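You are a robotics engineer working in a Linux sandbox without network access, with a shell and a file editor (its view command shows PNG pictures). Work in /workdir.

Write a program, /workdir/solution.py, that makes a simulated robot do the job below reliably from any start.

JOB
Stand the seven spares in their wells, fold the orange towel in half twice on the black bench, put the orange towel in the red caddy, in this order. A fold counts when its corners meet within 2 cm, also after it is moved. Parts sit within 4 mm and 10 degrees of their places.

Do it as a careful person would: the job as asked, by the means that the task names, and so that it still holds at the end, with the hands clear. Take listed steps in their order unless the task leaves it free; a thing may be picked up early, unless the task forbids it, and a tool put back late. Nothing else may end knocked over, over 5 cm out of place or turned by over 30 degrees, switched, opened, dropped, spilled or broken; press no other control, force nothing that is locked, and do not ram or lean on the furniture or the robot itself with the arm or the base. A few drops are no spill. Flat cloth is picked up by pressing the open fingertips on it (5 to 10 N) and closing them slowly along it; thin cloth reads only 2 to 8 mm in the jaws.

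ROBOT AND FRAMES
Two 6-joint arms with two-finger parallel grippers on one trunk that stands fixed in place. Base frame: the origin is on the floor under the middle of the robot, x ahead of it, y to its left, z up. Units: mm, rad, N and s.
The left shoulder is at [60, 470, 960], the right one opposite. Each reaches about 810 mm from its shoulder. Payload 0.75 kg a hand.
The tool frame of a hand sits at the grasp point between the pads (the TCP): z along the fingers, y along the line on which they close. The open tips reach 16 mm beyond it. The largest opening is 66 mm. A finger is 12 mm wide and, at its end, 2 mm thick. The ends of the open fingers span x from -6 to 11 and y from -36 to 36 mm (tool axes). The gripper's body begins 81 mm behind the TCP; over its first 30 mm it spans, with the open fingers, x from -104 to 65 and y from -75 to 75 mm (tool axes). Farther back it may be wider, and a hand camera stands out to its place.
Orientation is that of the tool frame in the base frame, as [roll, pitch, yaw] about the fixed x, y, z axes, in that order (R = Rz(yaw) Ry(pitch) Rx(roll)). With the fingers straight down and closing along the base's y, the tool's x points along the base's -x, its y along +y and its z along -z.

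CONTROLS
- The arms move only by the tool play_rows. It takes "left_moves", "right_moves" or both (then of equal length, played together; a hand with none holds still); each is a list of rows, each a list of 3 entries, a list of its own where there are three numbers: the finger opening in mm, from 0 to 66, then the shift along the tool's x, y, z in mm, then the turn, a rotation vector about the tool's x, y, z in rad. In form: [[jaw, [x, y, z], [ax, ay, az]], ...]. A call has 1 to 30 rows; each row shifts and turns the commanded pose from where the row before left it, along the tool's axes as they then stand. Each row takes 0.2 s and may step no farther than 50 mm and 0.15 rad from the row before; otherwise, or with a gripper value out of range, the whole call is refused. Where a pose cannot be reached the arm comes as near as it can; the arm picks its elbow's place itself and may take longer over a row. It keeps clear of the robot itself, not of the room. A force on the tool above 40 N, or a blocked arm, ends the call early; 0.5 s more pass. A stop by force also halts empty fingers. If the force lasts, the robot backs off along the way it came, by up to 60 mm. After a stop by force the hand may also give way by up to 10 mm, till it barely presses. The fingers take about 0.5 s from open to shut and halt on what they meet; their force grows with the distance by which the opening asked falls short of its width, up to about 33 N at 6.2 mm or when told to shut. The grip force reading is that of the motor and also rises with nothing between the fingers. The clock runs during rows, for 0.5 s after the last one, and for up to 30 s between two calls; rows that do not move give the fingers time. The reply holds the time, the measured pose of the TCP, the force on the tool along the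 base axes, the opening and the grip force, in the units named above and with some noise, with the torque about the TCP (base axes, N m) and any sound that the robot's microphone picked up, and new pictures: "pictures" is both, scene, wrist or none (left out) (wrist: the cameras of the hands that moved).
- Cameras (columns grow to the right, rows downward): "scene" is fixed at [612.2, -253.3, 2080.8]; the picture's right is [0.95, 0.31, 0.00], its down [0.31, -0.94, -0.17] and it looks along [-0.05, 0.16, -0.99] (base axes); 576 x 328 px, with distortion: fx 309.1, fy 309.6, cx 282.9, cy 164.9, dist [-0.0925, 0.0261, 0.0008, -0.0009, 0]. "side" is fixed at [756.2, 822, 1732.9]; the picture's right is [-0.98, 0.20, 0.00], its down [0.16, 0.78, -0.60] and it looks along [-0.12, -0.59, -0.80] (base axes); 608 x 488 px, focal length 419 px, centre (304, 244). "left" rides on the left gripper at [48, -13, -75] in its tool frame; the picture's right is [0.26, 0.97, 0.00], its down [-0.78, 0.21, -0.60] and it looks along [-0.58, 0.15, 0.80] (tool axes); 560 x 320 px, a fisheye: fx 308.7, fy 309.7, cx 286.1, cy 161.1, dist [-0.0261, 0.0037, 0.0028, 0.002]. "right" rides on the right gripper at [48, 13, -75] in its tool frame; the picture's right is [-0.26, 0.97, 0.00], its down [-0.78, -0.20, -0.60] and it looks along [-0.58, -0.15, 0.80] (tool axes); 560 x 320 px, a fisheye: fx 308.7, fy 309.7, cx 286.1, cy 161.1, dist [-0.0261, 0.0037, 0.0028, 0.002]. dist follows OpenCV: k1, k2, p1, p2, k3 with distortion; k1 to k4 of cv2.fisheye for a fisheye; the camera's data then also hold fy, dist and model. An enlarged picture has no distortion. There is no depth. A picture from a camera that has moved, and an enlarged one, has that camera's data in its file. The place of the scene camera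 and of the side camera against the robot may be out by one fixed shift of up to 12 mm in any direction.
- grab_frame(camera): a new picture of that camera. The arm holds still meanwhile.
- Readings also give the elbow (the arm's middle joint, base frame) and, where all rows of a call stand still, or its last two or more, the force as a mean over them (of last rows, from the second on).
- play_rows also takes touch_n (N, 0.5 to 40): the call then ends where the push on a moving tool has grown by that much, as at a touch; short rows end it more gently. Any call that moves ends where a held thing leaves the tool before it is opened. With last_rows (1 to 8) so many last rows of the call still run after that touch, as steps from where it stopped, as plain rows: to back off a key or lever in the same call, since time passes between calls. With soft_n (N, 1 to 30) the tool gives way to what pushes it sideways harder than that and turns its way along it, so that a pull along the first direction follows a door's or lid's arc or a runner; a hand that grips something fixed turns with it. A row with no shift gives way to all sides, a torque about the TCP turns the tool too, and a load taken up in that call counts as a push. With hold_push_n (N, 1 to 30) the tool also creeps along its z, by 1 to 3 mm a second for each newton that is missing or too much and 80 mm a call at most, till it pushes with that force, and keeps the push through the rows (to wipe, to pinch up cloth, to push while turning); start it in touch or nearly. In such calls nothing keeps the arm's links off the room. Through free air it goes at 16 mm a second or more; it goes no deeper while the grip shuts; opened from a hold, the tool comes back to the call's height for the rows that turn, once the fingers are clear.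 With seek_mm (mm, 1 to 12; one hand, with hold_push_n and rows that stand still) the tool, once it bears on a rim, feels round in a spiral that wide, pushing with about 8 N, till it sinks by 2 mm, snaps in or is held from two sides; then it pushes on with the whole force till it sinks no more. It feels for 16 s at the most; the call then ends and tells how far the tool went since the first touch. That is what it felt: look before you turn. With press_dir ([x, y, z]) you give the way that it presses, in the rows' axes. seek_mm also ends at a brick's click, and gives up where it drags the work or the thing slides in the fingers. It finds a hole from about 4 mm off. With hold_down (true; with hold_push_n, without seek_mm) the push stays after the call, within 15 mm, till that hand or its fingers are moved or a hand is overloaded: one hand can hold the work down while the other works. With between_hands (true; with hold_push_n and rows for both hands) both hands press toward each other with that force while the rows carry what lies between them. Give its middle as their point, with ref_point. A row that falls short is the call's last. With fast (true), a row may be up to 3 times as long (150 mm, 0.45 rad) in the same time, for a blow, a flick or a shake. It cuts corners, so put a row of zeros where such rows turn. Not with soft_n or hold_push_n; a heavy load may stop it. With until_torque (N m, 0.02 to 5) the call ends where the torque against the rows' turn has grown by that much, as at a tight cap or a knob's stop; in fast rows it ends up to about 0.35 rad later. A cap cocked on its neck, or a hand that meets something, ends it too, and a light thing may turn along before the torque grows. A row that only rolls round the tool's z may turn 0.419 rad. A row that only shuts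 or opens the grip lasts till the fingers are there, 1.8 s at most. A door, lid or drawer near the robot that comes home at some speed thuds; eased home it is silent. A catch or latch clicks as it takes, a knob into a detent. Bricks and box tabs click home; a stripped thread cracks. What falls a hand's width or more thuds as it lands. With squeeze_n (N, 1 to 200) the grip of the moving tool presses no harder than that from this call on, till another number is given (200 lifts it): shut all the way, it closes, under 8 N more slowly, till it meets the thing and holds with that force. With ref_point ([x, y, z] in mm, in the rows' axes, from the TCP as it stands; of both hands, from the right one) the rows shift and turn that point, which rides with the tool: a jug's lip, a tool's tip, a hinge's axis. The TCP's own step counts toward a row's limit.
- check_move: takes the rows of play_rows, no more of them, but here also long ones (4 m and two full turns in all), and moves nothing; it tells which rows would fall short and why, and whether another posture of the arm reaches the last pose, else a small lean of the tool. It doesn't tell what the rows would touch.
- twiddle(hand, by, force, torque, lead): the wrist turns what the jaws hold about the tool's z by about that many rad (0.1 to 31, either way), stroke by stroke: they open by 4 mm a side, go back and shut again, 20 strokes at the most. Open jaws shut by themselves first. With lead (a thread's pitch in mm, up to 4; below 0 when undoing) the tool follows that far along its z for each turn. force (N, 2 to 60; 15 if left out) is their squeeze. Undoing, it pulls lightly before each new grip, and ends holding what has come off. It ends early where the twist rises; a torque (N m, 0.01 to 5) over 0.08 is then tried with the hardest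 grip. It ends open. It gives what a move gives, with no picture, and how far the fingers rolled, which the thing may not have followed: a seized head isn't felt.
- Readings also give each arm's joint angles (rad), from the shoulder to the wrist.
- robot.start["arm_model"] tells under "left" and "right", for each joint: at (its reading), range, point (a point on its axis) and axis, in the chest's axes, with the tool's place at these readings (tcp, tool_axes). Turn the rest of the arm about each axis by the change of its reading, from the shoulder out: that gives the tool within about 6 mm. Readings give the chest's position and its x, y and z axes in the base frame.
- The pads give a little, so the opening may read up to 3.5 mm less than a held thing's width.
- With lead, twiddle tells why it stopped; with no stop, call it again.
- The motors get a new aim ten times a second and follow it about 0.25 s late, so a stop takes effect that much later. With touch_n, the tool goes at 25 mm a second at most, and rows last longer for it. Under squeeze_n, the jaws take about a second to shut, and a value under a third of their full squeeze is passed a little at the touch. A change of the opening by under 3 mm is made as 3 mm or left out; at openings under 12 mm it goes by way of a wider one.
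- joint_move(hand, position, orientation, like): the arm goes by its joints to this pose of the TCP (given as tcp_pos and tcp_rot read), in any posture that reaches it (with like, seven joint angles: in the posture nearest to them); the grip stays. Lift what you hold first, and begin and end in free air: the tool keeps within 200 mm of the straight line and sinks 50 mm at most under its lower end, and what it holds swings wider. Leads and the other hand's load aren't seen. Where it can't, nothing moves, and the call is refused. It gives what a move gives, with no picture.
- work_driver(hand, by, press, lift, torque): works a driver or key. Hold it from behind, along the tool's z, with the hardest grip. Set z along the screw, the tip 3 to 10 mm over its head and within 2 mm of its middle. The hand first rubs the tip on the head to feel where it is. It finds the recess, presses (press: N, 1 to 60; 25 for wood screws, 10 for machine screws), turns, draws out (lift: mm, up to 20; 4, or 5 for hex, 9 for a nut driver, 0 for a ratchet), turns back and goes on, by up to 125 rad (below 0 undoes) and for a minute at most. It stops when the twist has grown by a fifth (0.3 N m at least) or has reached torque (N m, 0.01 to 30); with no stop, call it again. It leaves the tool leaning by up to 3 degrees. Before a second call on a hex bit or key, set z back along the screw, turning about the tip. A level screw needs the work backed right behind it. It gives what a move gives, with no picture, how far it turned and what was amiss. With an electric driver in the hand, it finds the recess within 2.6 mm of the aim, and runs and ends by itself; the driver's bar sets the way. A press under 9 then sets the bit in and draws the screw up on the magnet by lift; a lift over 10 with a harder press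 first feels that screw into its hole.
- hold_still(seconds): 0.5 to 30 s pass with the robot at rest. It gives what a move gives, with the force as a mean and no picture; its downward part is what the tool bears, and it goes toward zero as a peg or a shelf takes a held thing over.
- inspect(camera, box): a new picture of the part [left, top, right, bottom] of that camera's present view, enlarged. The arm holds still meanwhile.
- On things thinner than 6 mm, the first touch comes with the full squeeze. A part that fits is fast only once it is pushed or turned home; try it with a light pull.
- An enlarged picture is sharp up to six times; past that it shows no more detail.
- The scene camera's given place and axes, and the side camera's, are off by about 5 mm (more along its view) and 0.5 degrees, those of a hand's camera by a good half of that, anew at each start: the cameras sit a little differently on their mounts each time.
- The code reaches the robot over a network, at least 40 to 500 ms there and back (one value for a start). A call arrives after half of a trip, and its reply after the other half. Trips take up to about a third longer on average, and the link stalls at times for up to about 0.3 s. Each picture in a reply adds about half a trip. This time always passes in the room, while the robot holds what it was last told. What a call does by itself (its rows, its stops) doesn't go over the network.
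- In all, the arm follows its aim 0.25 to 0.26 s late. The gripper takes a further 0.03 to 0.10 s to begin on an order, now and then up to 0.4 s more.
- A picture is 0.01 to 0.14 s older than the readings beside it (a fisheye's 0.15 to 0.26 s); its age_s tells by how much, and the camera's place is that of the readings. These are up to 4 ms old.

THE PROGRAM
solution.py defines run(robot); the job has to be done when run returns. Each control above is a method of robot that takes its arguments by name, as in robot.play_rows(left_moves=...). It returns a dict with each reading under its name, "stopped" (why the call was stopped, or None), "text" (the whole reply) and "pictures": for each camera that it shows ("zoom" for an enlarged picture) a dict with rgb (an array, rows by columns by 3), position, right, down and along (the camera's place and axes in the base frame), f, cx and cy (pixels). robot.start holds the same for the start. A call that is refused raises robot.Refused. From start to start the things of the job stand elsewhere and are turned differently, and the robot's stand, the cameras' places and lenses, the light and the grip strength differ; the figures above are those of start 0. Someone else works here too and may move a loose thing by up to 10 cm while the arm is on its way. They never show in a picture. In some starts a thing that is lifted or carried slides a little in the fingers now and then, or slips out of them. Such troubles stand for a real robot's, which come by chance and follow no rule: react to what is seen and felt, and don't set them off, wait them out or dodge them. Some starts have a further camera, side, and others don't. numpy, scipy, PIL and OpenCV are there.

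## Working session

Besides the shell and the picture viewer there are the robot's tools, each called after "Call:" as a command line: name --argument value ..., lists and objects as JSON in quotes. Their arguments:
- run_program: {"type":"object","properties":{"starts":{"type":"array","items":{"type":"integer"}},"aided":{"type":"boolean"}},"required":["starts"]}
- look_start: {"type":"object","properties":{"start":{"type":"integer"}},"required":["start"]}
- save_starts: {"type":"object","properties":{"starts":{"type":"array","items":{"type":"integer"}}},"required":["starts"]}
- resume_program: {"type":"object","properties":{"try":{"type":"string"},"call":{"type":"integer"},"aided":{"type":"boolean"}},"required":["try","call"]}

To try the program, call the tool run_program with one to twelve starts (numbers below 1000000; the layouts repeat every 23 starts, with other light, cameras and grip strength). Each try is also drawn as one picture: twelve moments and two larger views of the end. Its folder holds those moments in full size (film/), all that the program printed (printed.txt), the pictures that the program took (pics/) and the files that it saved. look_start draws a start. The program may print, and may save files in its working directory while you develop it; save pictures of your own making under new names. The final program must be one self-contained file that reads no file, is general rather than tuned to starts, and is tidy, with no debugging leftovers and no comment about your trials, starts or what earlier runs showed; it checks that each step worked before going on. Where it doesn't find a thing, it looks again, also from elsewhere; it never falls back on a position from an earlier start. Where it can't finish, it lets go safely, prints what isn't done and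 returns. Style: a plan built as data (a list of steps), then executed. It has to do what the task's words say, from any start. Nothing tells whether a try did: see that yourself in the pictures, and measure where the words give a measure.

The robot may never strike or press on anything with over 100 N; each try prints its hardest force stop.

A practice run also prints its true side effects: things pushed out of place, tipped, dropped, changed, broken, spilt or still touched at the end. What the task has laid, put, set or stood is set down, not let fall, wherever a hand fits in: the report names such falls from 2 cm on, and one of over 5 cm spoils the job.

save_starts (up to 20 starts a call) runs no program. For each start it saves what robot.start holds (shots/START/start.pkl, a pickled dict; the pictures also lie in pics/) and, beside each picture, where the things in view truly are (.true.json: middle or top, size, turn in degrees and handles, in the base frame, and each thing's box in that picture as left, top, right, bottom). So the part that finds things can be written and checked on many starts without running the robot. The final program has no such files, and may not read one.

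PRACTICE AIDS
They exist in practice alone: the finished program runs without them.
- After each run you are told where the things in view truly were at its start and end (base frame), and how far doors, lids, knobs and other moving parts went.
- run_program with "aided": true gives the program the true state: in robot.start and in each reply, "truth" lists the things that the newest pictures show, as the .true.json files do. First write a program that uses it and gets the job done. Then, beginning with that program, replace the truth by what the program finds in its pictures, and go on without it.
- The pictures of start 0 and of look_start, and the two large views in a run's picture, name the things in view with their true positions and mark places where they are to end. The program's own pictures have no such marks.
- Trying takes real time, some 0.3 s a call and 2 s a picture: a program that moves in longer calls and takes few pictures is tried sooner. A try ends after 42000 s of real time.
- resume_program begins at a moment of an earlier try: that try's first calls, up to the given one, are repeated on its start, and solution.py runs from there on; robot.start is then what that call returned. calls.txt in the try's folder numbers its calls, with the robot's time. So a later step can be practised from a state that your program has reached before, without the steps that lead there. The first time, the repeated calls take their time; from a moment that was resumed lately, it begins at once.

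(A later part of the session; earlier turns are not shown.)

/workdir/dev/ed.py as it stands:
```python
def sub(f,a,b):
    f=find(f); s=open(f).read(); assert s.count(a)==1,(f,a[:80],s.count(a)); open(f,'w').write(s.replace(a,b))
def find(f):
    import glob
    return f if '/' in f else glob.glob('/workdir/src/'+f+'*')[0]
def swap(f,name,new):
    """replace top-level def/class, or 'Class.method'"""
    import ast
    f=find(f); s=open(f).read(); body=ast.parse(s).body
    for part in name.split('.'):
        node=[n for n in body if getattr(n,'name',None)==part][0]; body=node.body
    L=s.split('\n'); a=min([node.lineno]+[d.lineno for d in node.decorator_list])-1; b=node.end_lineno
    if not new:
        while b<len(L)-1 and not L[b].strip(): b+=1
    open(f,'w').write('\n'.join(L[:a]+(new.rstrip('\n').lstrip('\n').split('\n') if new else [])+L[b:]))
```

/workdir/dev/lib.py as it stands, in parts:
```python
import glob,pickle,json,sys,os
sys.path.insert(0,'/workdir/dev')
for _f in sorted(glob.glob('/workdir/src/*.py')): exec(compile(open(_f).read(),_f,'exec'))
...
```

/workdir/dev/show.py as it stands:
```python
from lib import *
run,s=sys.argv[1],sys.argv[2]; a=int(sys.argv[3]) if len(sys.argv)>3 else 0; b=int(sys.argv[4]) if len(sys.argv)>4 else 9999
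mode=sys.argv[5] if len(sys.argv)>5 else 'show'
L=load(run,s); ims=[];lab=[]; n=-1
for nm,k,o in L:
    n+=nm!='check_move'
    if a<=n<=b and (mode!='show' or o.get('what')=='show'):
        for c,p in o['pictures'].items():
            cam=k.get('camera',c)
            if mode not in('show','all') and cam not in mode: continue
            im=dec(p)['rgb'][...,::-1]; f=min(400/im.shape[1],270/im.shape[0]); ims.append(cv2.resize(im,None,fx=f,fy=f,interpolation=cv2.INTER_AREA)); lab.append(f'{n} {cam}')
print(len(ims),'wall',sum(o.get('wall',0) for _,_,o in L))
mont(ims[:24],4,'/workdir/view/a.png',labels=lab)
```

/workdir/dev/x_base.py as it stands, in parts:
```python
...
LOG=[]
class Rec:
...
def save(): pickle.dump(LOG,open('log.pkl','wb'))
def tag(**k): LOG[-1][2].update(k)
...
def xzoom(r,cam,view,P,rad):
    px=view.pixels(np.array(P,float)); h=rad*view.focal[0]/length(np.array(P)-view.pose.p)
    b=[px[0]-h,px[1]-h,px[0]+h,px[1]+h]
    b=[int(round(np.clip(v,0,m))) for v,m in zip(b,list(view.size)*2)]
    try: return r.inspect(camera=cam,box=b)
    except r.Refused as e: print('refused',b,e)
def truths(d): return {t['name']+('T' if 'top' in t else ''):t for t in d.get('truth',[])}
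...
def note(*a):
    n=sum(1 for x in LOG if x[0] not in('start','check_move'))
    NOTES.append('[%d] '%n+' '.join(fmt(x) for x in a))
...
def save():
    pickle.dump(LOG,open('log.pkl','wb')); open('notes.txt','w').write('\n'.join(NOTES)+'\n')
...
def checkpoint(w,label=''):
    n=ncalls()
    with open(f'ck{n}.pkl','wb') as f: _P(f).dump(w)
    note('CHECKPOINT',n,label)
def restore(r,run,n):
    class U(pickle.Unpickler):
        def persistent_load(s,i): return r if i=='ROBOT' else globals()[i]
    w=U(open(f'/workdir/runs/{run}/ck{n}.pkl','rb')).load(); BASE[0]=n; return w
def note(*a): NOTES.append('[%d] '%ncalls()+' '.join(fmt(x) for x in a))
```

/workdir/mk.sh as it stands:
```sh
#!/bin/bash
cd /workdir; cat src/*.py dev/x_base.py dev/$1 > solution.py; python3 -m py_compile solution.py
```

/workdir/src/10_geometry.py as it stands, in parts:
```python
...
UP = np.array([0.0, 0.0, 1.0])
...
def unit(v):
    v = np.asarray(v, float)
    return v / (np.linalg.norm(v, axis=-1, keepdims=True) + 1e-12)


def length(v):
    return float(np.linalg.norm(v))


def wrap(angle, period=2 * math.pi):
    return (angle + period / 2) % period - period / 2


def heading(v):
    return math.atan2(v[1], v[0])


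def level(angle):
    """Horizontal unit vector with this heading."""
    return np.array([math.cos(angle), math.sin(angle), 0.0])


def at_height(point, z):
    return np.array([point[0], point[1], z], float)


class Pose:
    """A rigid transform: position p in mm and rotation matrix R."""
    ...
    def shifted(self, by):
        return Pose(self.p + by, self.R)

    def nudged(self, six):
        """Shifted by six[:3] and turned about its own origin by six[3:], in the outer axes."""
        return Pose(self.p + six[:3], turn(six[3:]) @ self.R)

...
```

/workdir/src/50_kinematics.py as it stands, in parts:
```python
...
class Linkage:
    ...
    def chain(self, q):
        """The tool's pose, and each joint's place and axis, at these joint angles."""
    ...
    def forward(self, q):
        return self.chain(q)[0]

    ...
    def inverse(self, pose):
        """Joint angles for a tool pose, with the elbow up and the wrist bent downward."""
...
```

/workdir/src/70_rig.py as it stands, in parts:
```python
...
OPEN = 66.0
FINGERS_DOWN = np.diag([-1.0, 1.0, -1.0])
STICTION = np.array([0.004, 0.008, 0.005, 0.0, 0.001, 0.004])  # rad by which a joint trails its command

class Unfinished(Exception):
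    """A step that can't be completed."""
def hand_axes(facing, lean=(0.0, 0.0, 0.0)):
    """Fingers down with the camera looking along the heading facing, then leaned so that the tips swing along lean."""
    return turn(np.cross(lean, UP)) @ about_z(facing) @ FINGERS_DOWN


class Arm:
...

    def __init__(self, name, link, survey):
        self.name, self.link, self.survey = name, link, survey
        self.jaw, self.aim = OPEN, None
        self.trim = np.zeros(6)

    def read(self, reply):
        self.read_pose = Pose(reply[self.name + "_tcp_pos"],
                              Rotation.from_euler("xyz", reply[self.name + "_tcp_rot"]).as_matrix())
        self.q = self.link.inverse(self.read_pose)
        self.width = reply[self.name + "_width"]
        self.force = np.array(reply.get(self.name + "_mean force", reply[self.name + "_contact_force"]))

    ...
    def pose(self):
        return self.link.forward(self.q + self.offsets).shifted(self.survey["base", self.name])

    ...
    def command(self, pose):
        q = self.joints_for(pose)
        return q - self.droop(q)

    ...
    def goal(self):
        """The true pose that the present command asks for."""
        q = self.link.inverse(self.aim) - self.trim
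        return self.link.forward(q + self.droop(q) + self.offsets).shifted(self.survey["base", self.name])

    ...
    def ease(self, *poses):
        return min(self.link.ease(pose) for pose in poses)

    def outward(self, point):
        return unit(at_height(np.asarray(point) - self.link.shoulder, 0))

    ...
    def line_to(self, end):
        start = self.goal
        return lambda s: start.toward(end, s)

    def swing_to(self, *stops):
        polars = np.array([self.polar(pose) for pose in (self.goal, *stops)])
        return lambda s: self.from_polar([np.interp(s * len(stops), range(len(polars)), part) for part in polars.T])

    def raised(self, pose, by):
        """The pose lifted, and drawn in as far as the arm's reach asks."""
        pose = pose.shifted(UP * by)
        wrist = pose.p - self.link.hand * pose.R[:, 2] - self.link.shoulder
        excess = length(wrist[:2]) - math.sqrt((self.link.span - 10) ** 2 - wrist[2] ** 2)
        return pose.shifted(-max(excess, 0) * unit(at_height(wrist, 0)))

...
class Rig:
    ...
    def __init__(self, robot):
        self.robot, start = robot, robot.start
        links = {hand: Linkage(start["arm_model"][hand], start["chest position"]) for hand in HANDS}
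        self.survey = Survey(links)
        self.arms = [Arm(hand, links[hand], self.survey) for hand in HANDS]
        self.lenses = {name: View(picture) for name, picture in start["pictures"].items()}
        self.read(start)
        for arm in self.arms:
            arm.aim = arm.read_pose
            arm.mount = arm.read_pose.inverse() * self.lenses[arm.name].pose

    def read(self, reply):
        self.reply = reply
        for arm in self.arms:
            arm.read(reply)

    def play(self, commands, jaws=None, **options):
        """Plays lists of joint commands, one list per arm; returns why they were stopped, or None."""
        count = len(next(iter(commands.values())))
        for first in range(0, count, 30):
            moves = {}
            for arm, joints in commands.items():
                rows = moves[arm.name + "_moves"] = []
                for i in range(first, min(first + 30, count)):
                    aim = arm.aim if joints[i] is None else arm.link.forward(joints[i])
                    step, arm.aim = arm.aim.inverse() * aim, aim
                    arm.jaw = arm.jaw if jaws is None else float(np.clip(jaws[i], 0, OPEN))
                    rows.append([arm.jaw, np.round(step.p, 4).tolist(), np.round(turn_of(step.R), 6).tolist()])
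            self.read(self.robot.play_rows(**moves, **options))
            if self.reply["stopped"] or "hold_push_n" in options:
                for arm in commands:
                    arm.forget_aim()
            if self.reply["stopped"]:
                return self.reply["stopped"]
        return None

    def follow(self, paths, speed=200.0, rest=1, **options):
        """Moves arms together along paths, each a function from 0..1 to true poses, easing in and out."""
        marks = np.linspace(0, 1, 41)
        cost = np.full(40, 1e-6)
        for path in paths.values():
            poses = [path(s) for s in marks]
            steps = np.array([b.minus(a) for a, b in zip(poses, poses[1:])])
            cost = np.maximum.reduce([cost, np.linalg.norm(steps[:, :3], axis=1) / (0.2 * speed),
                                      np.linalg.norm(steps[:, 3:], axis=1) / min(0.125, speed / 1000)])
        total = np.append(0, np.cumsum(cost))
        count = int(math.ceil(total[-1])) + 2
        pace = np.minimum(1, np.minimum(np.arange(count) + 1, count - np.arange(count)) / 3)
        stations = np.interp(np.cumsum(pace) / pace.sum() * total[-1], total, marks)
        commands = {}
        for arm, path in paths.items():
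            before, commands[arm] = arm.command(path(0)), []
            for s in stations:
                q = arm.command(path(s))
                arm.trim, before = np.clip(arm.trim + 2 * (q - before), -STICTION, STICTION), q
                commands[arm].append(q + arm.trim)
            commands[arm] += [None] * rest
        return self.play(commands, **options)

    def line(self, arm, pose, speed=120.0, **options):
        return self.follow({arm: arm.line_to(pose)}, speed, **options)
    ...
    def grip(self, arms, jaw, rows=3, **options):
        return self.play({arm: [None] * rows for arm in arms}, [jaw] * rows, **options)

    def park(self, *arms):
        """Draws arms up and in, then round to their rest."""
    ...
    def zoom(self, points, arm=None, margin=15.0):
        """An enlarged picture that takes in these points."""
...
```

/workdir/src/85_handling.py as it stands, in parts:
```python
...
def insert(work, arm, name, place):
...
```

```bash
cd /workdir; cat > /tmp/e.py <<'EOF'
import sys; sys.path.insert(0,'/workdir/dev')
from ed import *
sub('70','STICTION = np.array([0.004, 0.008, 0.005, 0.0, 0.001, 0.004])','STICTION = np.array([4.5, 10, 7, 2, 1.5, 3.5]) / 1000')
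swap('70','Arm.__init__','''
    def __init__(self, name, link, survey):
        self.name, self.link, self.survey = name, link, survey
        self.jaw, self.aim, self.trim = OPEN, None, np.zeros(6)
        self.sag = np.array([0.011, 0.055, 0.009])
        self.doubt = np.diag([0, 0, 0, 0, 0, 0, 0.003, 0.015, 0.002]) ** 2
''')
swap('70','Arm.droop','''
    def loads(self, q):
        """How far each of the sag's terms lets the joints hang below their command."""
        loads = np.zeros((6, 3))
        loads[1, :2] = 1.0, length((self.link.chain(q)[1][4] - self.link.shoulder)[:2]) / 1000 - 0.4
        loads[2, 2] = math.sin(q[1] + q[2])
        return loads

    def droop(self, q):
        return self.loads(q) @ self.sag
''')
swap('70','Arm.forget_aim','''
    def forget_aim(self):
        """Guesses the command from the readings, after the robot has changed it by itself."""
        self.aim, self.trim = self.link.forward(self.q - self.droop(self.q)), np.zeros(6)
        self.doubt = block_diag(np.diag([12, 12, 12, 0.025, 0.025, 0.025]) ** 2, self.doubt[6:, 6:])

    def learn_aim(self):
        """With the hand at rest in free air, corrects the command and the sag by the readings."""
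        q = self.link.inverse(self.aim) - self.trim
        jacobian = self.link.jacobian(q)
        slope = np.column_stack([np.eye(6), jacobian @ self.loads(q)])
        noise = jacobian * (0.004 + 0.5 * (STICTION - np.abs(self.trim)))
        gain = self.doubt @ slope.T @ np.linalg.inv(slope @ self.doubt @ slope.T + noise @ noise.T)
        step = gain @ jacobian @ (self.q - q - self.droop(q))
        self.aim, self.sag = self.aim.nudged(step[:6]), self.sag + step[6:]
        self.doubt = self.doubt - gain @ slope @ self.doubt
''')
sub('70','            arm.aim = arm.read_pose\n','            arm.forget_aim()\n')
sub('70','''    def follow(self, paths, speed=200.0, rest=1, **options):
        """Moves arms together along paths, each a function from 0..1 to true poses, easing in and out."""''','''    def follow(self, paths, speed=200.0, rest=1, touching=False, **options):
        """Moves arms together along paths, each a function from 0..1 to true poses, easing in and out."""''')
sub('70','''        return self.play(commands, **options)

    def line''','''        stopped = self.play(commands, **options)
        if not stopped and not touching:
            for arm in paths:
                arm.learn_aim()
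        return stopped

    def line''')
EOF
python3 /tmp/e.py
cat > dev/x_towel.py <<'EOF'
def xreach(arm,p,closing,extra=0.06):
    out=arm.outward(p); b=heading(out); f=b+wrap(closing+math.pi/2-b,math.pi)
    return xreachf(arm,p,f,extra)
def xreachf(arm,p,f,extra=0.06,pitch_only=True):
    out=arm.outward(p); d=level(f) if pitch_only else out
    for t in np.arange(0,1.4,.005):
        T=Pose(p,hand_axes(f,d*t))
        if arm.ease(T)>extra: return T
    raise Unfinished('reach %s'%p)
def xtowel(w,label='',side=True):
    r=w.rig.robot
    w.rig.zoom(np.array(w.tw['centre']),margin=getattr(w,'mg',230)); t=truths(LOG[-1][2]).get('orange towel') or w.tw; w.tw=t; tag(what='show')
    if side: xzoom(r,'side',w.rig.lenses['side'],t['centre'],getattr(w,'mg',230)*.8); tag(what='show'); t=w.tw=truths(LOG[-1][2]).get('orange towel') or t
    c=np.array(t['own_corners']); note(label,(c-[0,0,w.bench]).astype(int).tolist(),'top',t['top_z']-w.bench,{k:v for k,v in t.items() if k not in('own_corners','corners','name','centre','top_z','box')}); return c
def close_up(w,p,rad=70): xzoom(w.rig.robot,'side',w.rig.lenses['side'],p,rad); tag(what='show')
def st(w,arm,label): note(label,arm.name,arm.pose.p-[0,0,w.bench],'goal',arm.goal.p-[0,0,w.bench],'F',arm.force,'w',arm.width,w.rig.reply['stopped'] or '')
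def tipz(T,jaw): return T([[x,y*(jaw/2+1),16.5] for x in(-5,5) for y in(-1,1)])[:,2].min()
def ontip(T,z,jaw=0):
    tip=T([0,0,15]); T=T.shifted(at_height(T.p-tip,0)); return T.shifted(UP*(z-tipz(T,jaw)))
def xpinch(w,goals,jaw=40,push=7,show=True):
    rig=w.rig; arms=list(goals)
    for a in arms: a.jaw=jaw
    rig.follow({a:a.swing_to(a.raised(T,150)) for a,T in goals.items()})
    rig.follow({a:a.line_to(T.shifted(UP*25)) for a,T in goals.items()})
    rig.follow({a:a.line_to(T.shifted(UP*3)) for a,T in goals.items()},50,touching=True)
    rig.play({a:[None]*8 for a in arms},hold_push_n=push,squeeze_n=200)
    for a in arms: st(w,a,'press')
    jaws=list(np.linspace(jaw,0,10))+[0,0]
    rig.play({a:[None]*len(jaws) for a in arms},jaws,hold_push_n=push,**({'pictures':'wrist'} if show else {})); tag(what='show')
    for a in arms: st(w,a,'closed')
def fix011(w):
    for a in w.arms:
        a.sag=np.array([0.011,0.075,0.0105]); a.doubt=np.diag([0,0,0,0,0,0,0.002,0.005,0.001])**2; a.forget_aim()
    w.tw={'centre':[422,80,749]}
EOF
cat > dev/x8.py <<'EOF'
exec(open('/workdir/dev/x_towel.py').read())
def run(robot):
    r=Rec(robot)
    try:
        w=restore(r,'011_start1',269); fix011(w); rig=w.rig; L,R=w.arms
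        c=xtowel(w,'start',False)
        u=unit(at_height(c[1]+c[2]-c[0]-c[3],0)); v=np.cross(UP,u)
        A={L:c[2]-v*15-u*12,R:c[1]+v*15-u*12}; B={L:c[3]-v*15+u*5,R:c[0]+v*15+u*5}; f=heading(u)
        xpinch(w,{a:ontip(xreachf(a,A[a]+UP*18,f),w.bench+4,40) for a in A},40)
        def path(a):
            def p(s):
                t=s*math.pi; q=(A[a]+B[a])/2+(A[a]-B[a])/2*math.cos(t)
                return xreachf(a,at_height(q,w.bench+20+10*s+95*math.sin(t)),f)
            return p
        P={a:path(a) for a in A}
        rig.follow({a:a.line_to(P[a](.1)) for a in A},80,pictures='wrist'); tag(what='show'); close_up(w,L.pose.p)
        for a in A: st(w,a,'up')
        rig.follow({a:a.line_to(P[a](.15)) for a in A},80)
        rig.follow({a:(lambda s,a=a:P[a](.15+.85*s)) for a in A},100,touching=True,pictures='wrist'); tag(what='show'); close_up(w,L.pose.p); close_up(w,R.pose.p)
        for a in A: st(w,a,'end')
        xtowel(w,'held')
        rig.grip([L,R],40); rig.follow({a:a.line_to(a.goal.shifted(UP*120)) for a in A},100,pictures='wrist'); tag(what='show'); rig.park(L,R)
        xtowel(w,'fold1'); close_up(w,B[L]); close_up(w,B[R]); checkpoint(w)
    finally: save()
EOF
./mk.sh x8.py
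```

```text
(no output)
```

Call:
resume_program --try "011_start1" --call 269 --aided true

```text
start 1: the program ran to its end; ended at 632 s after 21 calls; force stops 0; side effects: none; picture: runs/012_start1/film.png
truly, at the start (base frame, mm): grease pot middle [610.0, 338.0, 768.0], turned 177.0 degrees; small descaler bottle middle [305.0, 315.0, 786.0], turned -118.0 degrees; yellow thermostat carton middle [424.0, 337.0, 779.0], turned -13.0 degrees; drain valve middle [415.0, 518.0, 772.0], turned 112.0 degrees; anode rod middle [431.0, 416.0, 793.0], turned -47.0 degrees; sealant stick middle [583.0, 497.0, 780.0], turned -133.0 degrees; blue lamp carton middle [466.0, 515.0, 772.0], turned 95.0 degrees; orange towel middle [422.0, 80.0, 749.0], its own corners [[326.0, -136.0, 747.0], [576.0, -98.0, 750.0], [514.0, 295.0, 747.0], [272.0, 259.0, 747.0]], 97% lying open; black bench top [631.0, 43.0, 744.0], turned -85.0 degrees; red caddy top [530.0, -363.0, 748.0], turned -85.0 degrees; red caddy middle [527.0, -327.0, 759.0], turned -85.0 degrees
truly, at the end (base frame, mm): grease pot middle [656.0, -205.0, 772.0], turned 75.0 degrees; small descaler bottle middle [604.0, -209.0, 790.0], turned 174.0 degrees; yellow thermostat carton middle [557.0, -214.0, 783.0], turned -85.0 degrees; drain valve middle [510.0, -218.0, 776.0], turned -2.0 degrees; anode rod middle [465.0, -221.0, 797.0], turned -126.0 degrees; sealant stick middle [422.0, -224.0, 784.0], turned 134.0 degrees; blue lamp carton middle [378.0, -228.0, 776.0], turned 5.0 degrees; orange towel middle [325.0, 65.0, 753.0], its own corners [[327.0, -136.0, 747.0], [333.0, -131.0, 765.0], [273.0, 248.0, 774.0], [271.0, 258.0, 747.0]], 45% lying open; black bench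 top [631.0, 43.0, 744.0], turned -85.0 degrees; red caddy top [531.0, -363.0, 748.0], turned -85.0 degrees
```

```bash
cd /workdir; cat > n.sh <<'EOF'
#!/bin/bash
d=$(ls -d /workdir/runs/${1:-}* | tail -1); echo $d; sed 's/  */ /g' $d/notes.txt | cut -c1-${2:-170}; tail -5 $d/printed.txt
b=$(basename $d); cd /workdir/dev; python3 show.py ${b%%_*} ${b##*start}
EOF
chmod +x n.sh; ls runs | tail -2; ./n.sh
```

```text
011_start1
012_start1
/workdir/runs/012_start1
[270] start ((326 -136 0) (576 -98 3) (514 295 0) (272 259 0)) top 15.96 {'lies_open': 0.97}
[274] press left [504.5 278.1 18.7] goal [504.4 278.1 18.5] F [-2.5 1.5 8.5] w 40.60 
[274] press right [561. -83.1 20.5] goal [561.1 -83.1 20.5] F [-4.8 -3.6 6.3] w 40.30 
[275] closed left [504.9 270.7 18.8] goal [504.8 270.7 18.7] F [-0.8 -0.4 7.7] w 3.60 stopped in row 9 (right hand): the held thing left the tool; the commanded pose is n
[275] closed right [561.2 -74. 20.9] goal [561.3 -74. 20.9] F [-4.7 -2.4 7.8] w 5.80 stopped in row 9 (right hand): the held thing left the tool; the commanded pose is no
[277] up left [495.6 273.3 47.8] goal [495.7 273.4 47.9] F [ 3.7 -3.6 -1.8] w 5.00 
[277] up right [549.7 -78.9 46.9] goal [550.2 -79.3 47.3] F [-0.8 1.2 -2.2] w 6.00 
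[281] end left [282. 242.2 30.6] goal [279.2 244.9 29.9] F [ 1.8 -4.5 1.8] w 5.30 
[281] end right [ 332.3 -117.2 33.2] goal [ 329. -120.4 30. ] F [0.2 5.7 0.1] w 6.00 
[283] held ((327 -136 0) (337 -115 9) (289 244 26) (271 258 0)) top 31.96 {'lies_open': 0.44}
[288] fold1 ((327 -136 0) (333 -131 18) (273 248 27) (271 258 0)) top 27.96 {'lies_open': 0.45}
[290] CHECKPOINT 290 
18 wall 80.6780321598053
```

View /workdir/view/a.png

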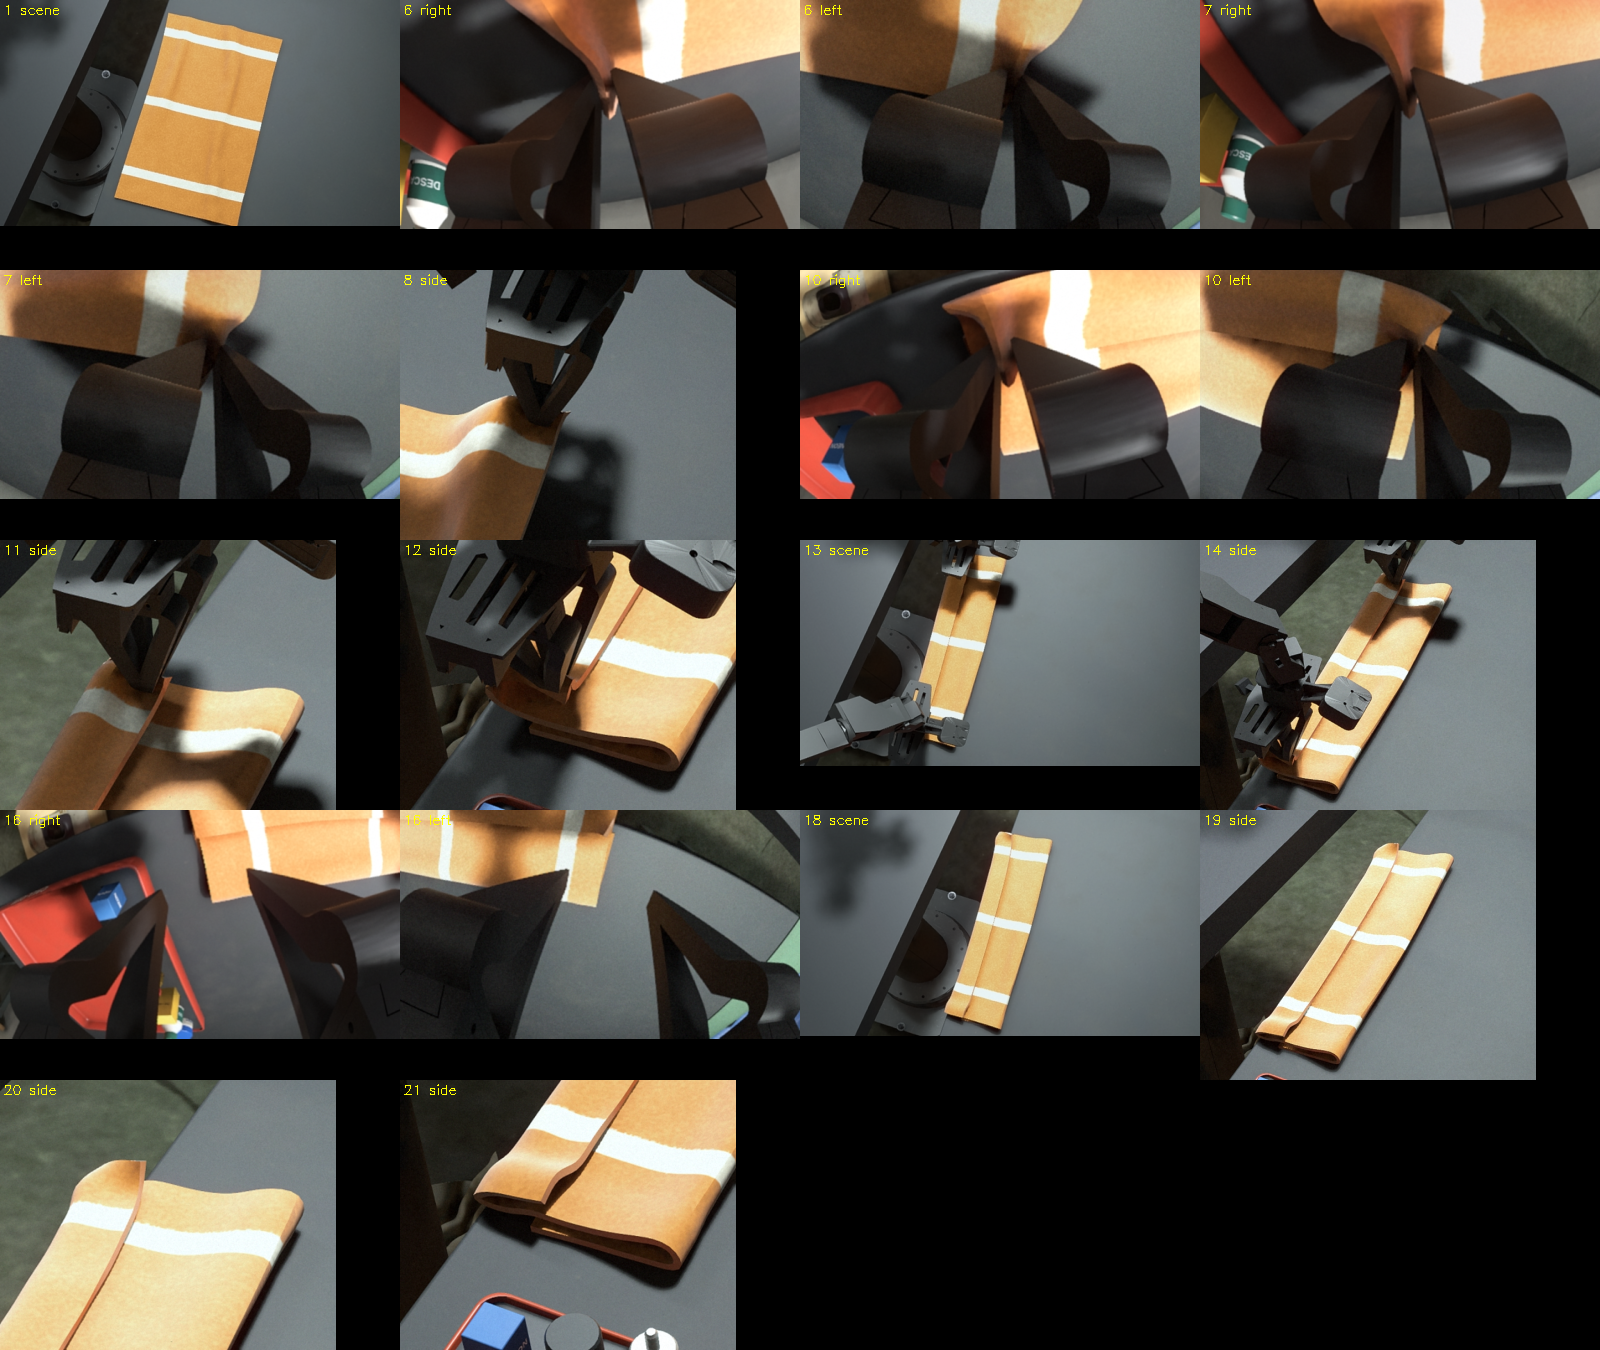

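```bash
cd /workdir; grep "closed left" runs/012_start1/notes.txt
```

```text
[275] closed left [504.9 270.7  18.8] goal [504.8 270.7  18.7] F [-0.8 -0.4  7.7] w 3.60 stopped in row 9 (right hand): the held thing left the tool; the commanded pose is now the measured one
```

```bash
cd /workdir; cat >> dev/x_towel.py <<'EOF'
def xlay(w,A,F,hang,B,d,lead=40,show=True):
    """lift from A (dict of points), lay so that pinch ends at B moving along d"""
    rig=w.rig; z0=w.bench+20
    def T(a,p,h): return xreachf(a,at_height(p,z0+h),F[a])
    rig.follow({a:a.line_to(T(a,A[a],30)) for a in A},60)
    rig.follow({a:a.line_to(T(a,A[a],hang+10)) for a in A},100)
    for a in A: st(w,a,'up')
    S={a:B[a]-d*(hang+lead) for a in A}
    rig.follow({a:a.line_to(T(a,S[a],hang)) for a in A},100)
    if show: xtowel(w,'hang')
    rig.follow({a:a.line_to(T(a,(S[a]+B[a])/2,hang/2)) for a in A},80)
    if show: xtowel(w,'half')
    rig.follow({a:a.line_to(T(a,B[a],6)) for a in A},80,touching=True)
    for a in A: st(w,a,'end')
    if show: close_up(w,list(A)[0].pose.p,110)
    rig.grip(list(A),45); rig.follow({a:a.line_to(a.goal.shifted(UP*130+d*20)) for a in A},100); rig.park(*A)
EOF
cat > dev/x8.py <<'EOF'
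exec(open('/workdir/dev/x_towel.py').read())
def run(robot):
    r=Rec(robot)
    try:
        w=restore(r,'011_start1',269); fix011(w); rig=w.rig; L,R=w.arms
        c=xtowel(w,'start',False); tag(what=None)
        u=unit(at_height(c[1]+c[2]-c[0]-c[3],0)); v=np.cross(UP,u)
        A={L:(c[2]+c[3])/2-v*55,R:(c[0]+c[1])/2+v*55}; F={L:heading(-v),R:heading(v)}
        xpinch(w,{a:ontip(xreachf(a,A[a]+UP*18,F[a]),w.bench+4,40) for a in A},40)
        xlay(w,A,F,120,{a:A[a]+u*50 for a in A},u)
        c=xtowel(w,'fold1'); checkpoint(w)
        m=c.mean(0)+u*60; F={R:heading(u)}
        xpinch(w,{R:ontip(xreachf(R,m+UP*18,F[R]),w.bench+8,50)},50)
        xlay(w,{R:m},F,190,{R:m-v*150},-v)
        c=xtowel(w,'fold2'); checkpoint(w)
    finally: save()
EOF
./mk.sh x8.py
```

```text
(no output)
```

Call:
resume_program --try "011_start1" --call 269 --aided true

```text
start 1: the program crashed; ended at 630 s after 21 calls; force stops 0; side effects: none; picture: runs/013_start1/film.png
truly, at the start (base frame, mm): grease pot middle [610.0, 338.0, 768.0], turned 177.0 degrees; small descaler bottle middle [305.0, 315.0, 786.0], turned -118.0 degrees; yellow thermostat carton middle [424.0, 337.0, 779.0], turned -13.0 degrees; drain valve middle [415.0, 518.0, 772.0], turned 112.0 degrees; anode rod middle [431.0, 416.0, 793.0], turned -47.0 degrees; sealant stick middle [583.0, 497.0, 780.0], turned -133.0 degrees; blue lamp carton middle [466.0, 515.0, 772.0], turned 95.0 degrees; orange towel middle [422.0, 80.0, 749.0], its own corners [[326.0, -136.0, 747.0], [576.0, -98.0, 750.0], [514.0, 295.0, 747.0], [272.0, 259.0, 747.0]], 97% lying open; black bench top [631.0, 43.0, 744.0], turned -85.0 degrees; red caddy top [530.0, -363.0, 748.0], turned -85.0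 degrees; red caddy middle [527.0, -327.0, 759.0], turned -85.0 degrees
truly, at the end (base frame, mm): grease pot middle [656.0, -205.0, 772.0], turned 75.0 degrees; small descaler bottle middle [604.0, -209.0, 790.0], turned 174.0 degrees; yellow thermostat carton middle [557.0, -214.0, 783.0], turned -85.0 degrees; drain valve middle [510.0, -218.0, 776.0], turned -2.0 degrees; anode rod middle [465.0, -221.0, 797.0], turned -126.0 degrees; sealant stick middle [422.0, -224.0, 784.0], turned 134.0 degrees; blue lamp carton middle [378.0, -228.0, 776.0], turned 5.0 degrees; orange towel middle [413.0, 80.0, 751.0], its own corners [[389.0, -123.0, 753.0], [395.0, -118.0, 747.0], [326.0, 267.0, 747.0], [321.0, 264.0, 753.0]], 50% lying open; black bench top [631.0, 43.0, 744.0], turned -85.0 degrees; red caddy top [531.0, -363.0, 748.0], turned -85.0 degrees
Traceback (most recent call last):
  File "solution.py", line 1373, in run
    xpinch(w,{R:ontip(xreachf(R,m+UP*18,F[R]),w.bench+8,50)},50)
                      ~~~~~~~^^^^^^^^^^^^^^^^
  File "<string>", line 9, in xreachf
<run_path>.Unfinished: reach [417.08263825  81.4240147  768.        ]
```

```bash
cd /workdir; ./n.sh
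```

```text
/workdir/runs/013_start1
[270] start ((326 -136 0) (576 -98 3) (514 295 0) (272 259 0)) top 15.96 {'lies_open': 0.97}
[274] press left [403.7 222.2 18.3] goal [403.5 222.2 18.2] F [-0.1 0.9 8.4] w 39.40 
[274] press right [444.7 -63.5 18.5] goal [444.8 -63.4 18.5] F [-3.1 -4. 7.4] w 38.90 
[275] closed left [403.7 222.6 18.3] goal [403.5 222.6 18.2] F [ 1.1 -0.3 7.7] w 3.80 
[275] closed right [446.4 -62.4 18.6] goal [446.4 -62.2 18.6] F [-1.3 -1.8 8.7] w 3.40 
[277] up left [399.1 222.9 148.7] goal [400.6 222.4 150.4] F [ 0.3 0.4 -2.1] w 3.80 
[277] up right [440.1 -62.7 147.9] goal [441.7 -62.5 149.5] F [-0.5 0.8 -2.5] w 3.40 
[280] hang ((334 -132 8) (347 -129 6) (290 261 6) (276 257 6)) top 135.96 {'lies_open': 0.1}
[283] half ((344 -132 6) (355 -127 0) (292 261 0) (275 257 5)) top 79.96 {'lies_open': 0.37}
[284] end left [446.6 228.6 27. ] goal [450.3 230. 25.9] F [-4.9 2.1 2.5] w 3.80 
[284] end right [492.9 -53.6 31.3] goal [492.5 -54.9 26.2] F [-7. -6. 3.1] w 3.60 
[290] fold1 ((389 -123 6) (395 -118 0) (326 267 0) (321 264 6)) top 27.96 {'lies_open': 0.5}
[290] CHECKPOINT 290 
  File "solution.py", line 1373, in run
    xpinch(w,{R:ontip(xreachf(R,m+UP*18,F[R]),w.bench+8,50)},50)
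                      ~~~~~~~^^^^^^^^^^^^^^^^
  File "<string>", line 9, in xreachf
<run_path>.Unfinished: reach [417.08263825  81.4240147  768.        ]
9 wall 111.12292742729187
```

View /workdir/view/a.png

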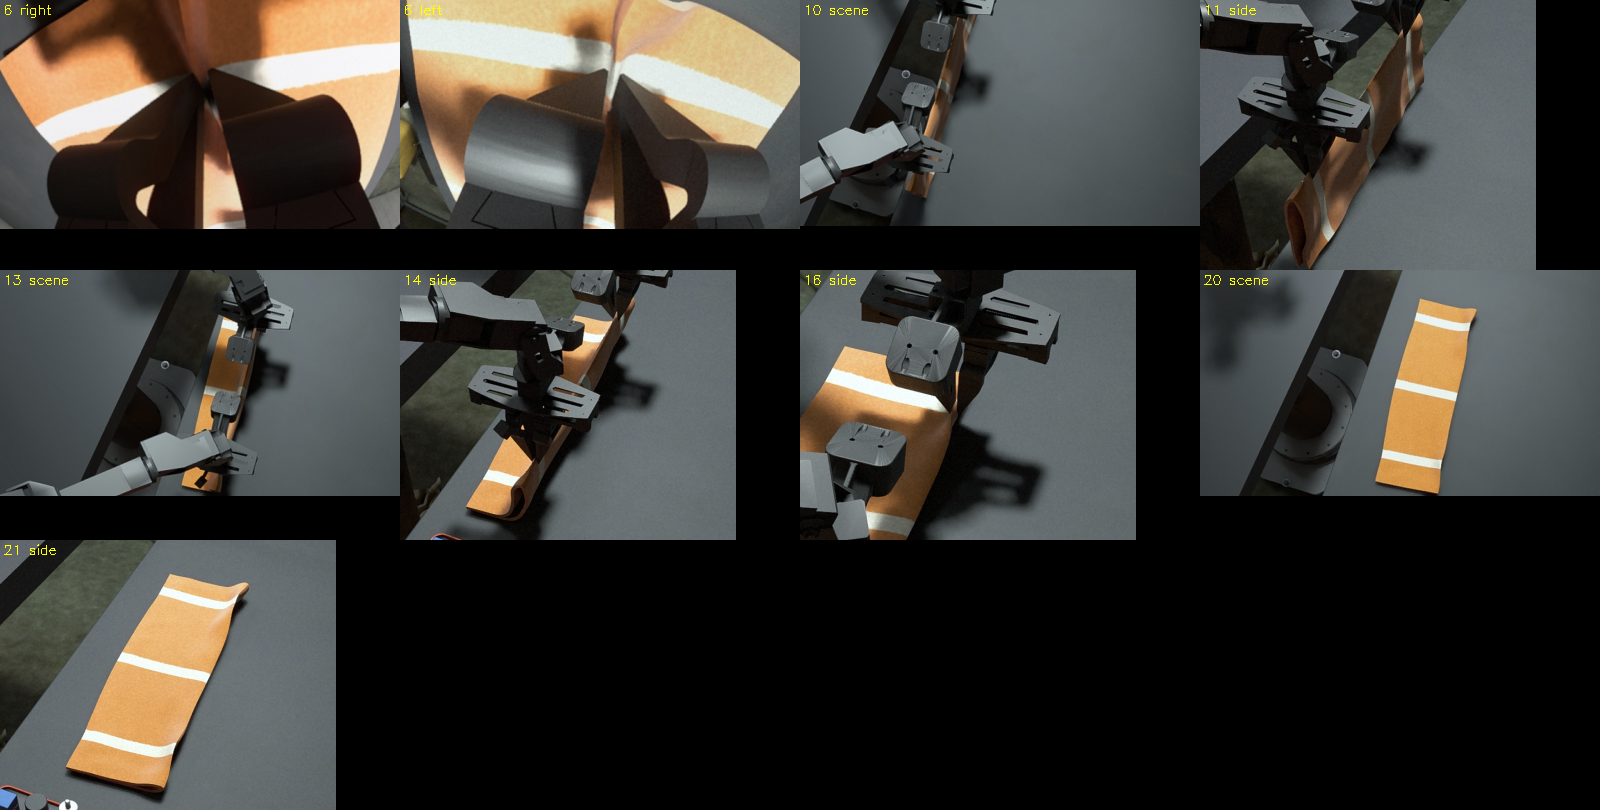

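```bash
cd /workdir; tail -2 runs/013_start1/calls.txt | cut -c1-200; cat > dev/x8.py <<'EOF'
exec(open('/workdir/dev/x_towel.py').read())
def run(robot):
    r=Rec(robot)
    try:
        w=restore(r,'013_start1',290); rig=w.rig; L,R=w.arms
        c=np.array(w.tw['own_corners'])
        v=unit(at_height(c[2]+c[3]-c[0]-c[1],0)); u=np.cross(v,UP); w.mg=170
        m=c.mean(0)+u*62; F={L:heading(u)}
        xpinch(w,{L:ontip(xreachf(L,m+UP*18,F[L]),w.bench+8,50)},50)
        close_up(w,m,120)
        xlay(w,{L:m},F,195,{L:m-v*130},-v)
        c=xtowel(w,'fold2'); checkpoint(w)
    finally: save()
EOF
./mk.sh x8.py
```

```text
289 629.3 s inspect
290 630.0 s inspect
```

Call:
resume_program --try "013_start1" --call 290 --aided true

```text
start 1: the program crashed; ended at 663 s after 14 calls; force stops 0; side effects: drip towel is still touched; picture: runs/014_start1/film.png
truly, at the start (base frame, mm): grease pot middle [610.0, 338.0, 768.0], turned 177.0 degrees; small descaler bottle middle [305.0, 315.0, 786.0], turned -118.0 degrees; yellow thermostat carton middle [424.0, 337.0, 779.0], turned -13.0 degrees; drain valve middle [415.0, 518.0, 772.0], turned 112.0 degrees; anode rod middle [431.0, 416.0, 793.0], turned -47.0 degrees; sealant stick middle [583.0, 497.0, 780.0], turned -133.0 degrees; blue lamp carton middle [466.0, 515.0, 772.0], turned 95.0 degrees; orange towel middle [422.0, 80.0, 749.0], its own corners [[326.0, -136.0, 747.0], [576.0, -98.0, 750.0], [514.0, 295.0, 747.0], [272.0, 259.0, 747.0]], 97% lying open; black bench top [631.0, 43.0, 744.0], turned -85.0 degrees; red caddy top [530.0, -363.0, 748.0], turned -85.0 degrees; red caddy middle [527.0, -327.0, 759.0], turned -85.0 degrees
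truly, at the end (base frame, mm): grease pot middle [656.0, -205.0, 772.0], turned 75.0 degrees; small descaler bottle middle [604.0, -209.0, 790.0], turned 174.0 degrees; yellow thermostat carton middle [557.0, -214.0, 783.0], turned -85.0 degrees; drain valve middle [510.0, -218.0, 776.0], turned -2.0 degrees; anode rod middle [465.0, -221.0, 797.0], turned -126.0 degrees; sealant stick middle [422.0, -224.0, 784.0], turned 134.0 degrees; blue lamp carton middle [378.0, -228.0, 776.0], turned 5.0 degrees; orange towel middle [422.0, 124.0, 782.0], its own corners [[327.0, 178.0, 747.0], [403.0, 57.0, 747.0], [427.0, 140.0, 747.0], [368.0, 207.0, 747.0]], 20% lying open; black bench top [631.0, 43.0, 744.0], turned -85.0 degrees; red caddy top [531.0, -363.0, 748.0], turned -85.0 degrees; red caddy middle [528.0, -327.0, 759.0], turned -85.0 degrees
Traceback (most recent call last):
  File "solution.py", line 1371, in run
    xlay(w,{L:m},F,195,{L:m-v*130},-v)
    ~~~~^^^^^^^^^^^^^^^^^^^^^^^^^^^^^^
  File "<string>", line 47, in xlay
  File "<string>", line 38, in T
  File "<string>", line 9, in xreachf
<run_path>.Unfinished: reach [441.51124814 -44.66677562 772.03917223]
```

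```bash
cd /workdir; ./n.sh
```

```text
/workdir/runs/014_start1
[294] press left [420.1 83.9 20.8] goal [420.1 83.9 20.7] F [-1.4 1.4 6.1] w 49.90 
[295] closed left [421.1 82.2 20.5] goal [421.1 82.3 20.4] F [-1.5 1.2 7.9] w 4.10 
[298] up left [418.1 82.8 222.4] goal [418.8 82.9 225.2] F [-0.3 1.8 -1.8] w 3.80 
[301] hang ((319 201 15) (404 54 0) (426 140 0) (361 212 12)) top 208.96 {'lies_open': 0.14}
[304] half ((327 178 0) (403 57 0) (427 140 0) (368 207 0)) top 117.96 {'lies_open': 0.2}
    ~~~~^^^^^^^^^^^^^^^^^^^^^^^^^^^^^^
  File "<string>", line 47, in xlay
  File "<string>", line 38, in T
  File "<string>", line 9, in xreachf
<run_path>.Unfinished: reach [441.51124814 -44.66677562 772.03917223]
6 wall 79.77014017105103
```

View /workdir/view/a.png

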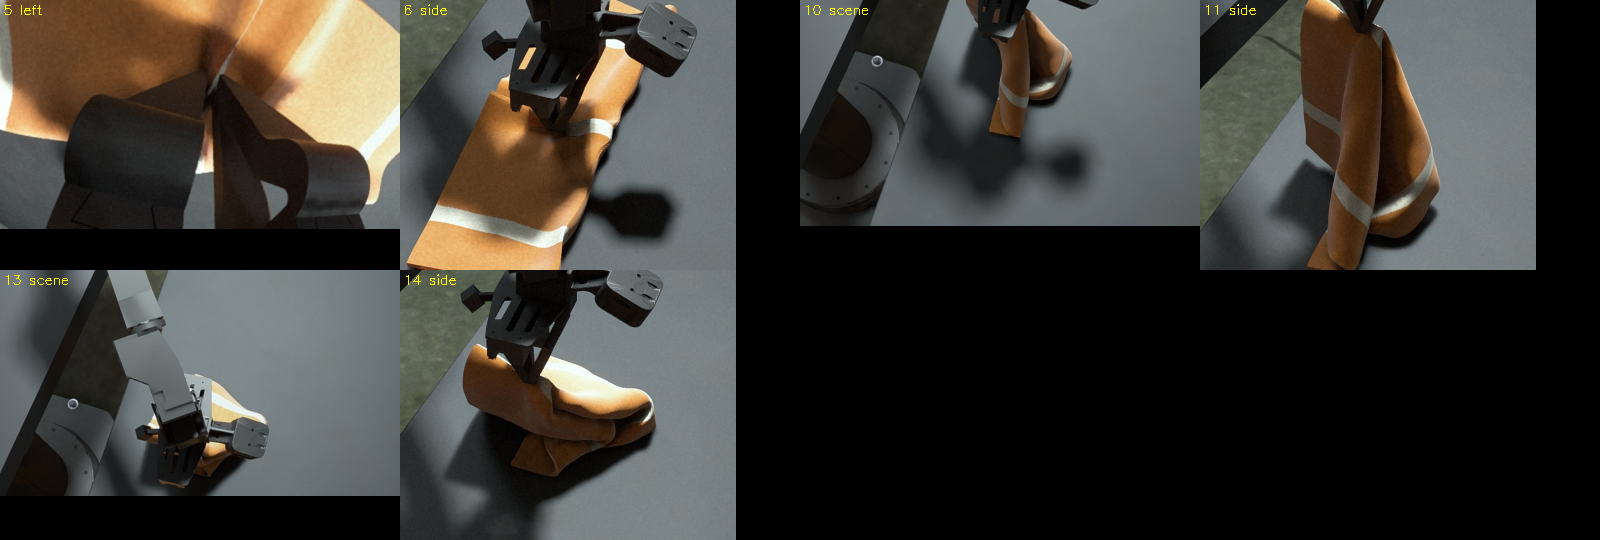

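```bash
cd /workdir; cat > dev/x8.py <<'EOF'
exec(open('/workdir/dev/x_towel.py').read())
def run(robot):
    r=Rec(robot)
    try:
        w=restore(r,'013_start1',290); rig=w.rig; L,R=w.arms
        c=np.array(w.tw['own_corners'])
        v=unit(at_height(c[2]+c[3]-c[0]-c[1],0)); u=np.cross(v,UP); w.mg=170
        for du,dv,jaw,push in((55,130,50,20),(55,-70,64,3),(105,20,56,8)):
            m=c.mean(0)+u*du+v*dv; note('TEST',du,dv,jaw,push)
            T=ontip(xreachf(L,m+UP*18,heading(u)),w.bench+8,jaw)
            xpinch(w,{L:T},jaw,push); close_up(w,m,120)
            rig.line(L,T.shifted(UP*35),60,pictures='wrist'); tag(what='show'); st(w,L,'up'); close_up(w,m,120)
            rig.line(L,T.shifted(-UP*8),60,touching=True); rig.grip([L],jaw); rig.line(L,T.shifted(UP*100))
        rig.park(L); xtowel(w,'end')
    finally: save()
EOF
./mk.sh x8.py
```

```text
(no output)
```

Call:
resume_program --try "013_start1" --call 290 --aided true

```text
start 1: the program ran to its end; ended at 723 s after 36 calls; force stops 0; side effects: none; picture: runs/015_start1/film.png
truly, at the start (base frame, mm): grease pot middle [610.0, 338.0, 768.0], turned 177.0 degrees; small descaler bottle middle [305.0, 315.0, 786.0], turned -118.0 degrees; yellow thermostat carton middle [424.0, 337.0, 779.0], turned -13.0 degrees; drain valve middle [415.0, 518.0, 772.0], turned 112.0 degrees; anode rod middle [431.0, 416.0, 793.0], turned -47.0 degrees; sealant stick middle [583.0, 497.0, 780.0], turned -133.0 degrees; blue lamp carton middle [466.0, 515.0, 772.0], turned 95.0 degrees; orange towel middle [422.0, 80.0, 749.0], its own corners [[326.0, -136.0, 747.0], [576.0, -98.0, 750.0], [514.0, 295.0, 747.0], [272.0, 259.0, 747.0]], 97% lying open; black bench top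 [631.0, 43.0, 744.0], turned -85.0 degrees; red caddy top [530.0, -363.0, 748.0], turned -85.0 degrees; red caddy middle [527.0, -327.0, 759.0], turned -85.0 degrees
truly, at the end (base frame, mm): grease pot middle [656.0, -205.0, 772.0], turned 75.0 degrees; small descaler bottle middle [604.0, -209.0, 790.0], turned 174.0 degrees; yellow thermostat carton middle [557.0, -214.0, 783.0], turned -85.0 degrees; drain valve middle [510.0, -218.0, 776.0], turned -2.0 degrees; anode rod middle [465.0, -221.0, 797.0], turned -126.0 degrees; sealant stick middle [422.0, -224.0, 784.0], turned 134.0 degrees; blue lamp carton middle [378.0, -228.0, 776.0], turned 5.0 degrees; orange towel middle [412.0, 90.0, 752.0], its own corners [[355.0, -78.0, 747.0], [402.0, -119.0, 747.0], [327.0, 268.0, 748.0], [331.0, 271.0, 753.0]], 48% lying open; black bench top [631.0, 43.0, 744.0], turned -85.0 degrees; red caddy top [531.0, -363.0, 748.0], turned -85.0 degrees
```

```bash
cd /workdir; ./n.sh
```

```text
/workdir/runs/015_start1
[290] TEST 55 130 50 20
[294] press left [389.3 211.4 20.1] goal [389.2 211.4 20. ] F [-4.6 4. 18.3] w 49.70 
[295] closed left [391.9 207.9 20.2] goal [391.8 207.9 20.1] F [-3.7 1.8 19.5] w 6.70 
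[297] up left [381.4 215.5 41.5] goal [382.7 214.7 42.7] F [ 0.3 0.7 -2. ] w 4.10 
[301] TEST 55 -70 64 3
[305] press left [425.1 12.5 21.5] goal [425.1 12.5 21.5] F [-1. 2.2 3.9] w 64.10 
[306] closed left [424.8 10.9 22.5] goal [424.8 10.9 22.4] F [ 0.8 -1.3 4.9] w 6.20 
[308] up left [419.2 16.5 47.6] goal [419.6 16.1 48.7] F [ 0.4 -0.9 -1.8] w 4.30 
[312] TEST 105 20 56 8
[316] press left [458.5 110.1 20.9] goal [458.5 110.1 20.8] F [-2.1 1.5 6.5] w 55.90 
[317] closed left [459.8 108.1 20.7] goal [459.8 108.1 20.6] F [-1.8 2.1 9. ] w 7.00 
[319] up left [453.6 114.8 41.9] goal [454.3 114.1 43.2] F [-0.2 0.2 -3. ] w 3.80 
[326] end ((355 -78 0) (402 -119 0) (327 268 1) (331 271 6)) top 22.96 {'lies_open': 0.48}
14 wall 188.3065619468689
```

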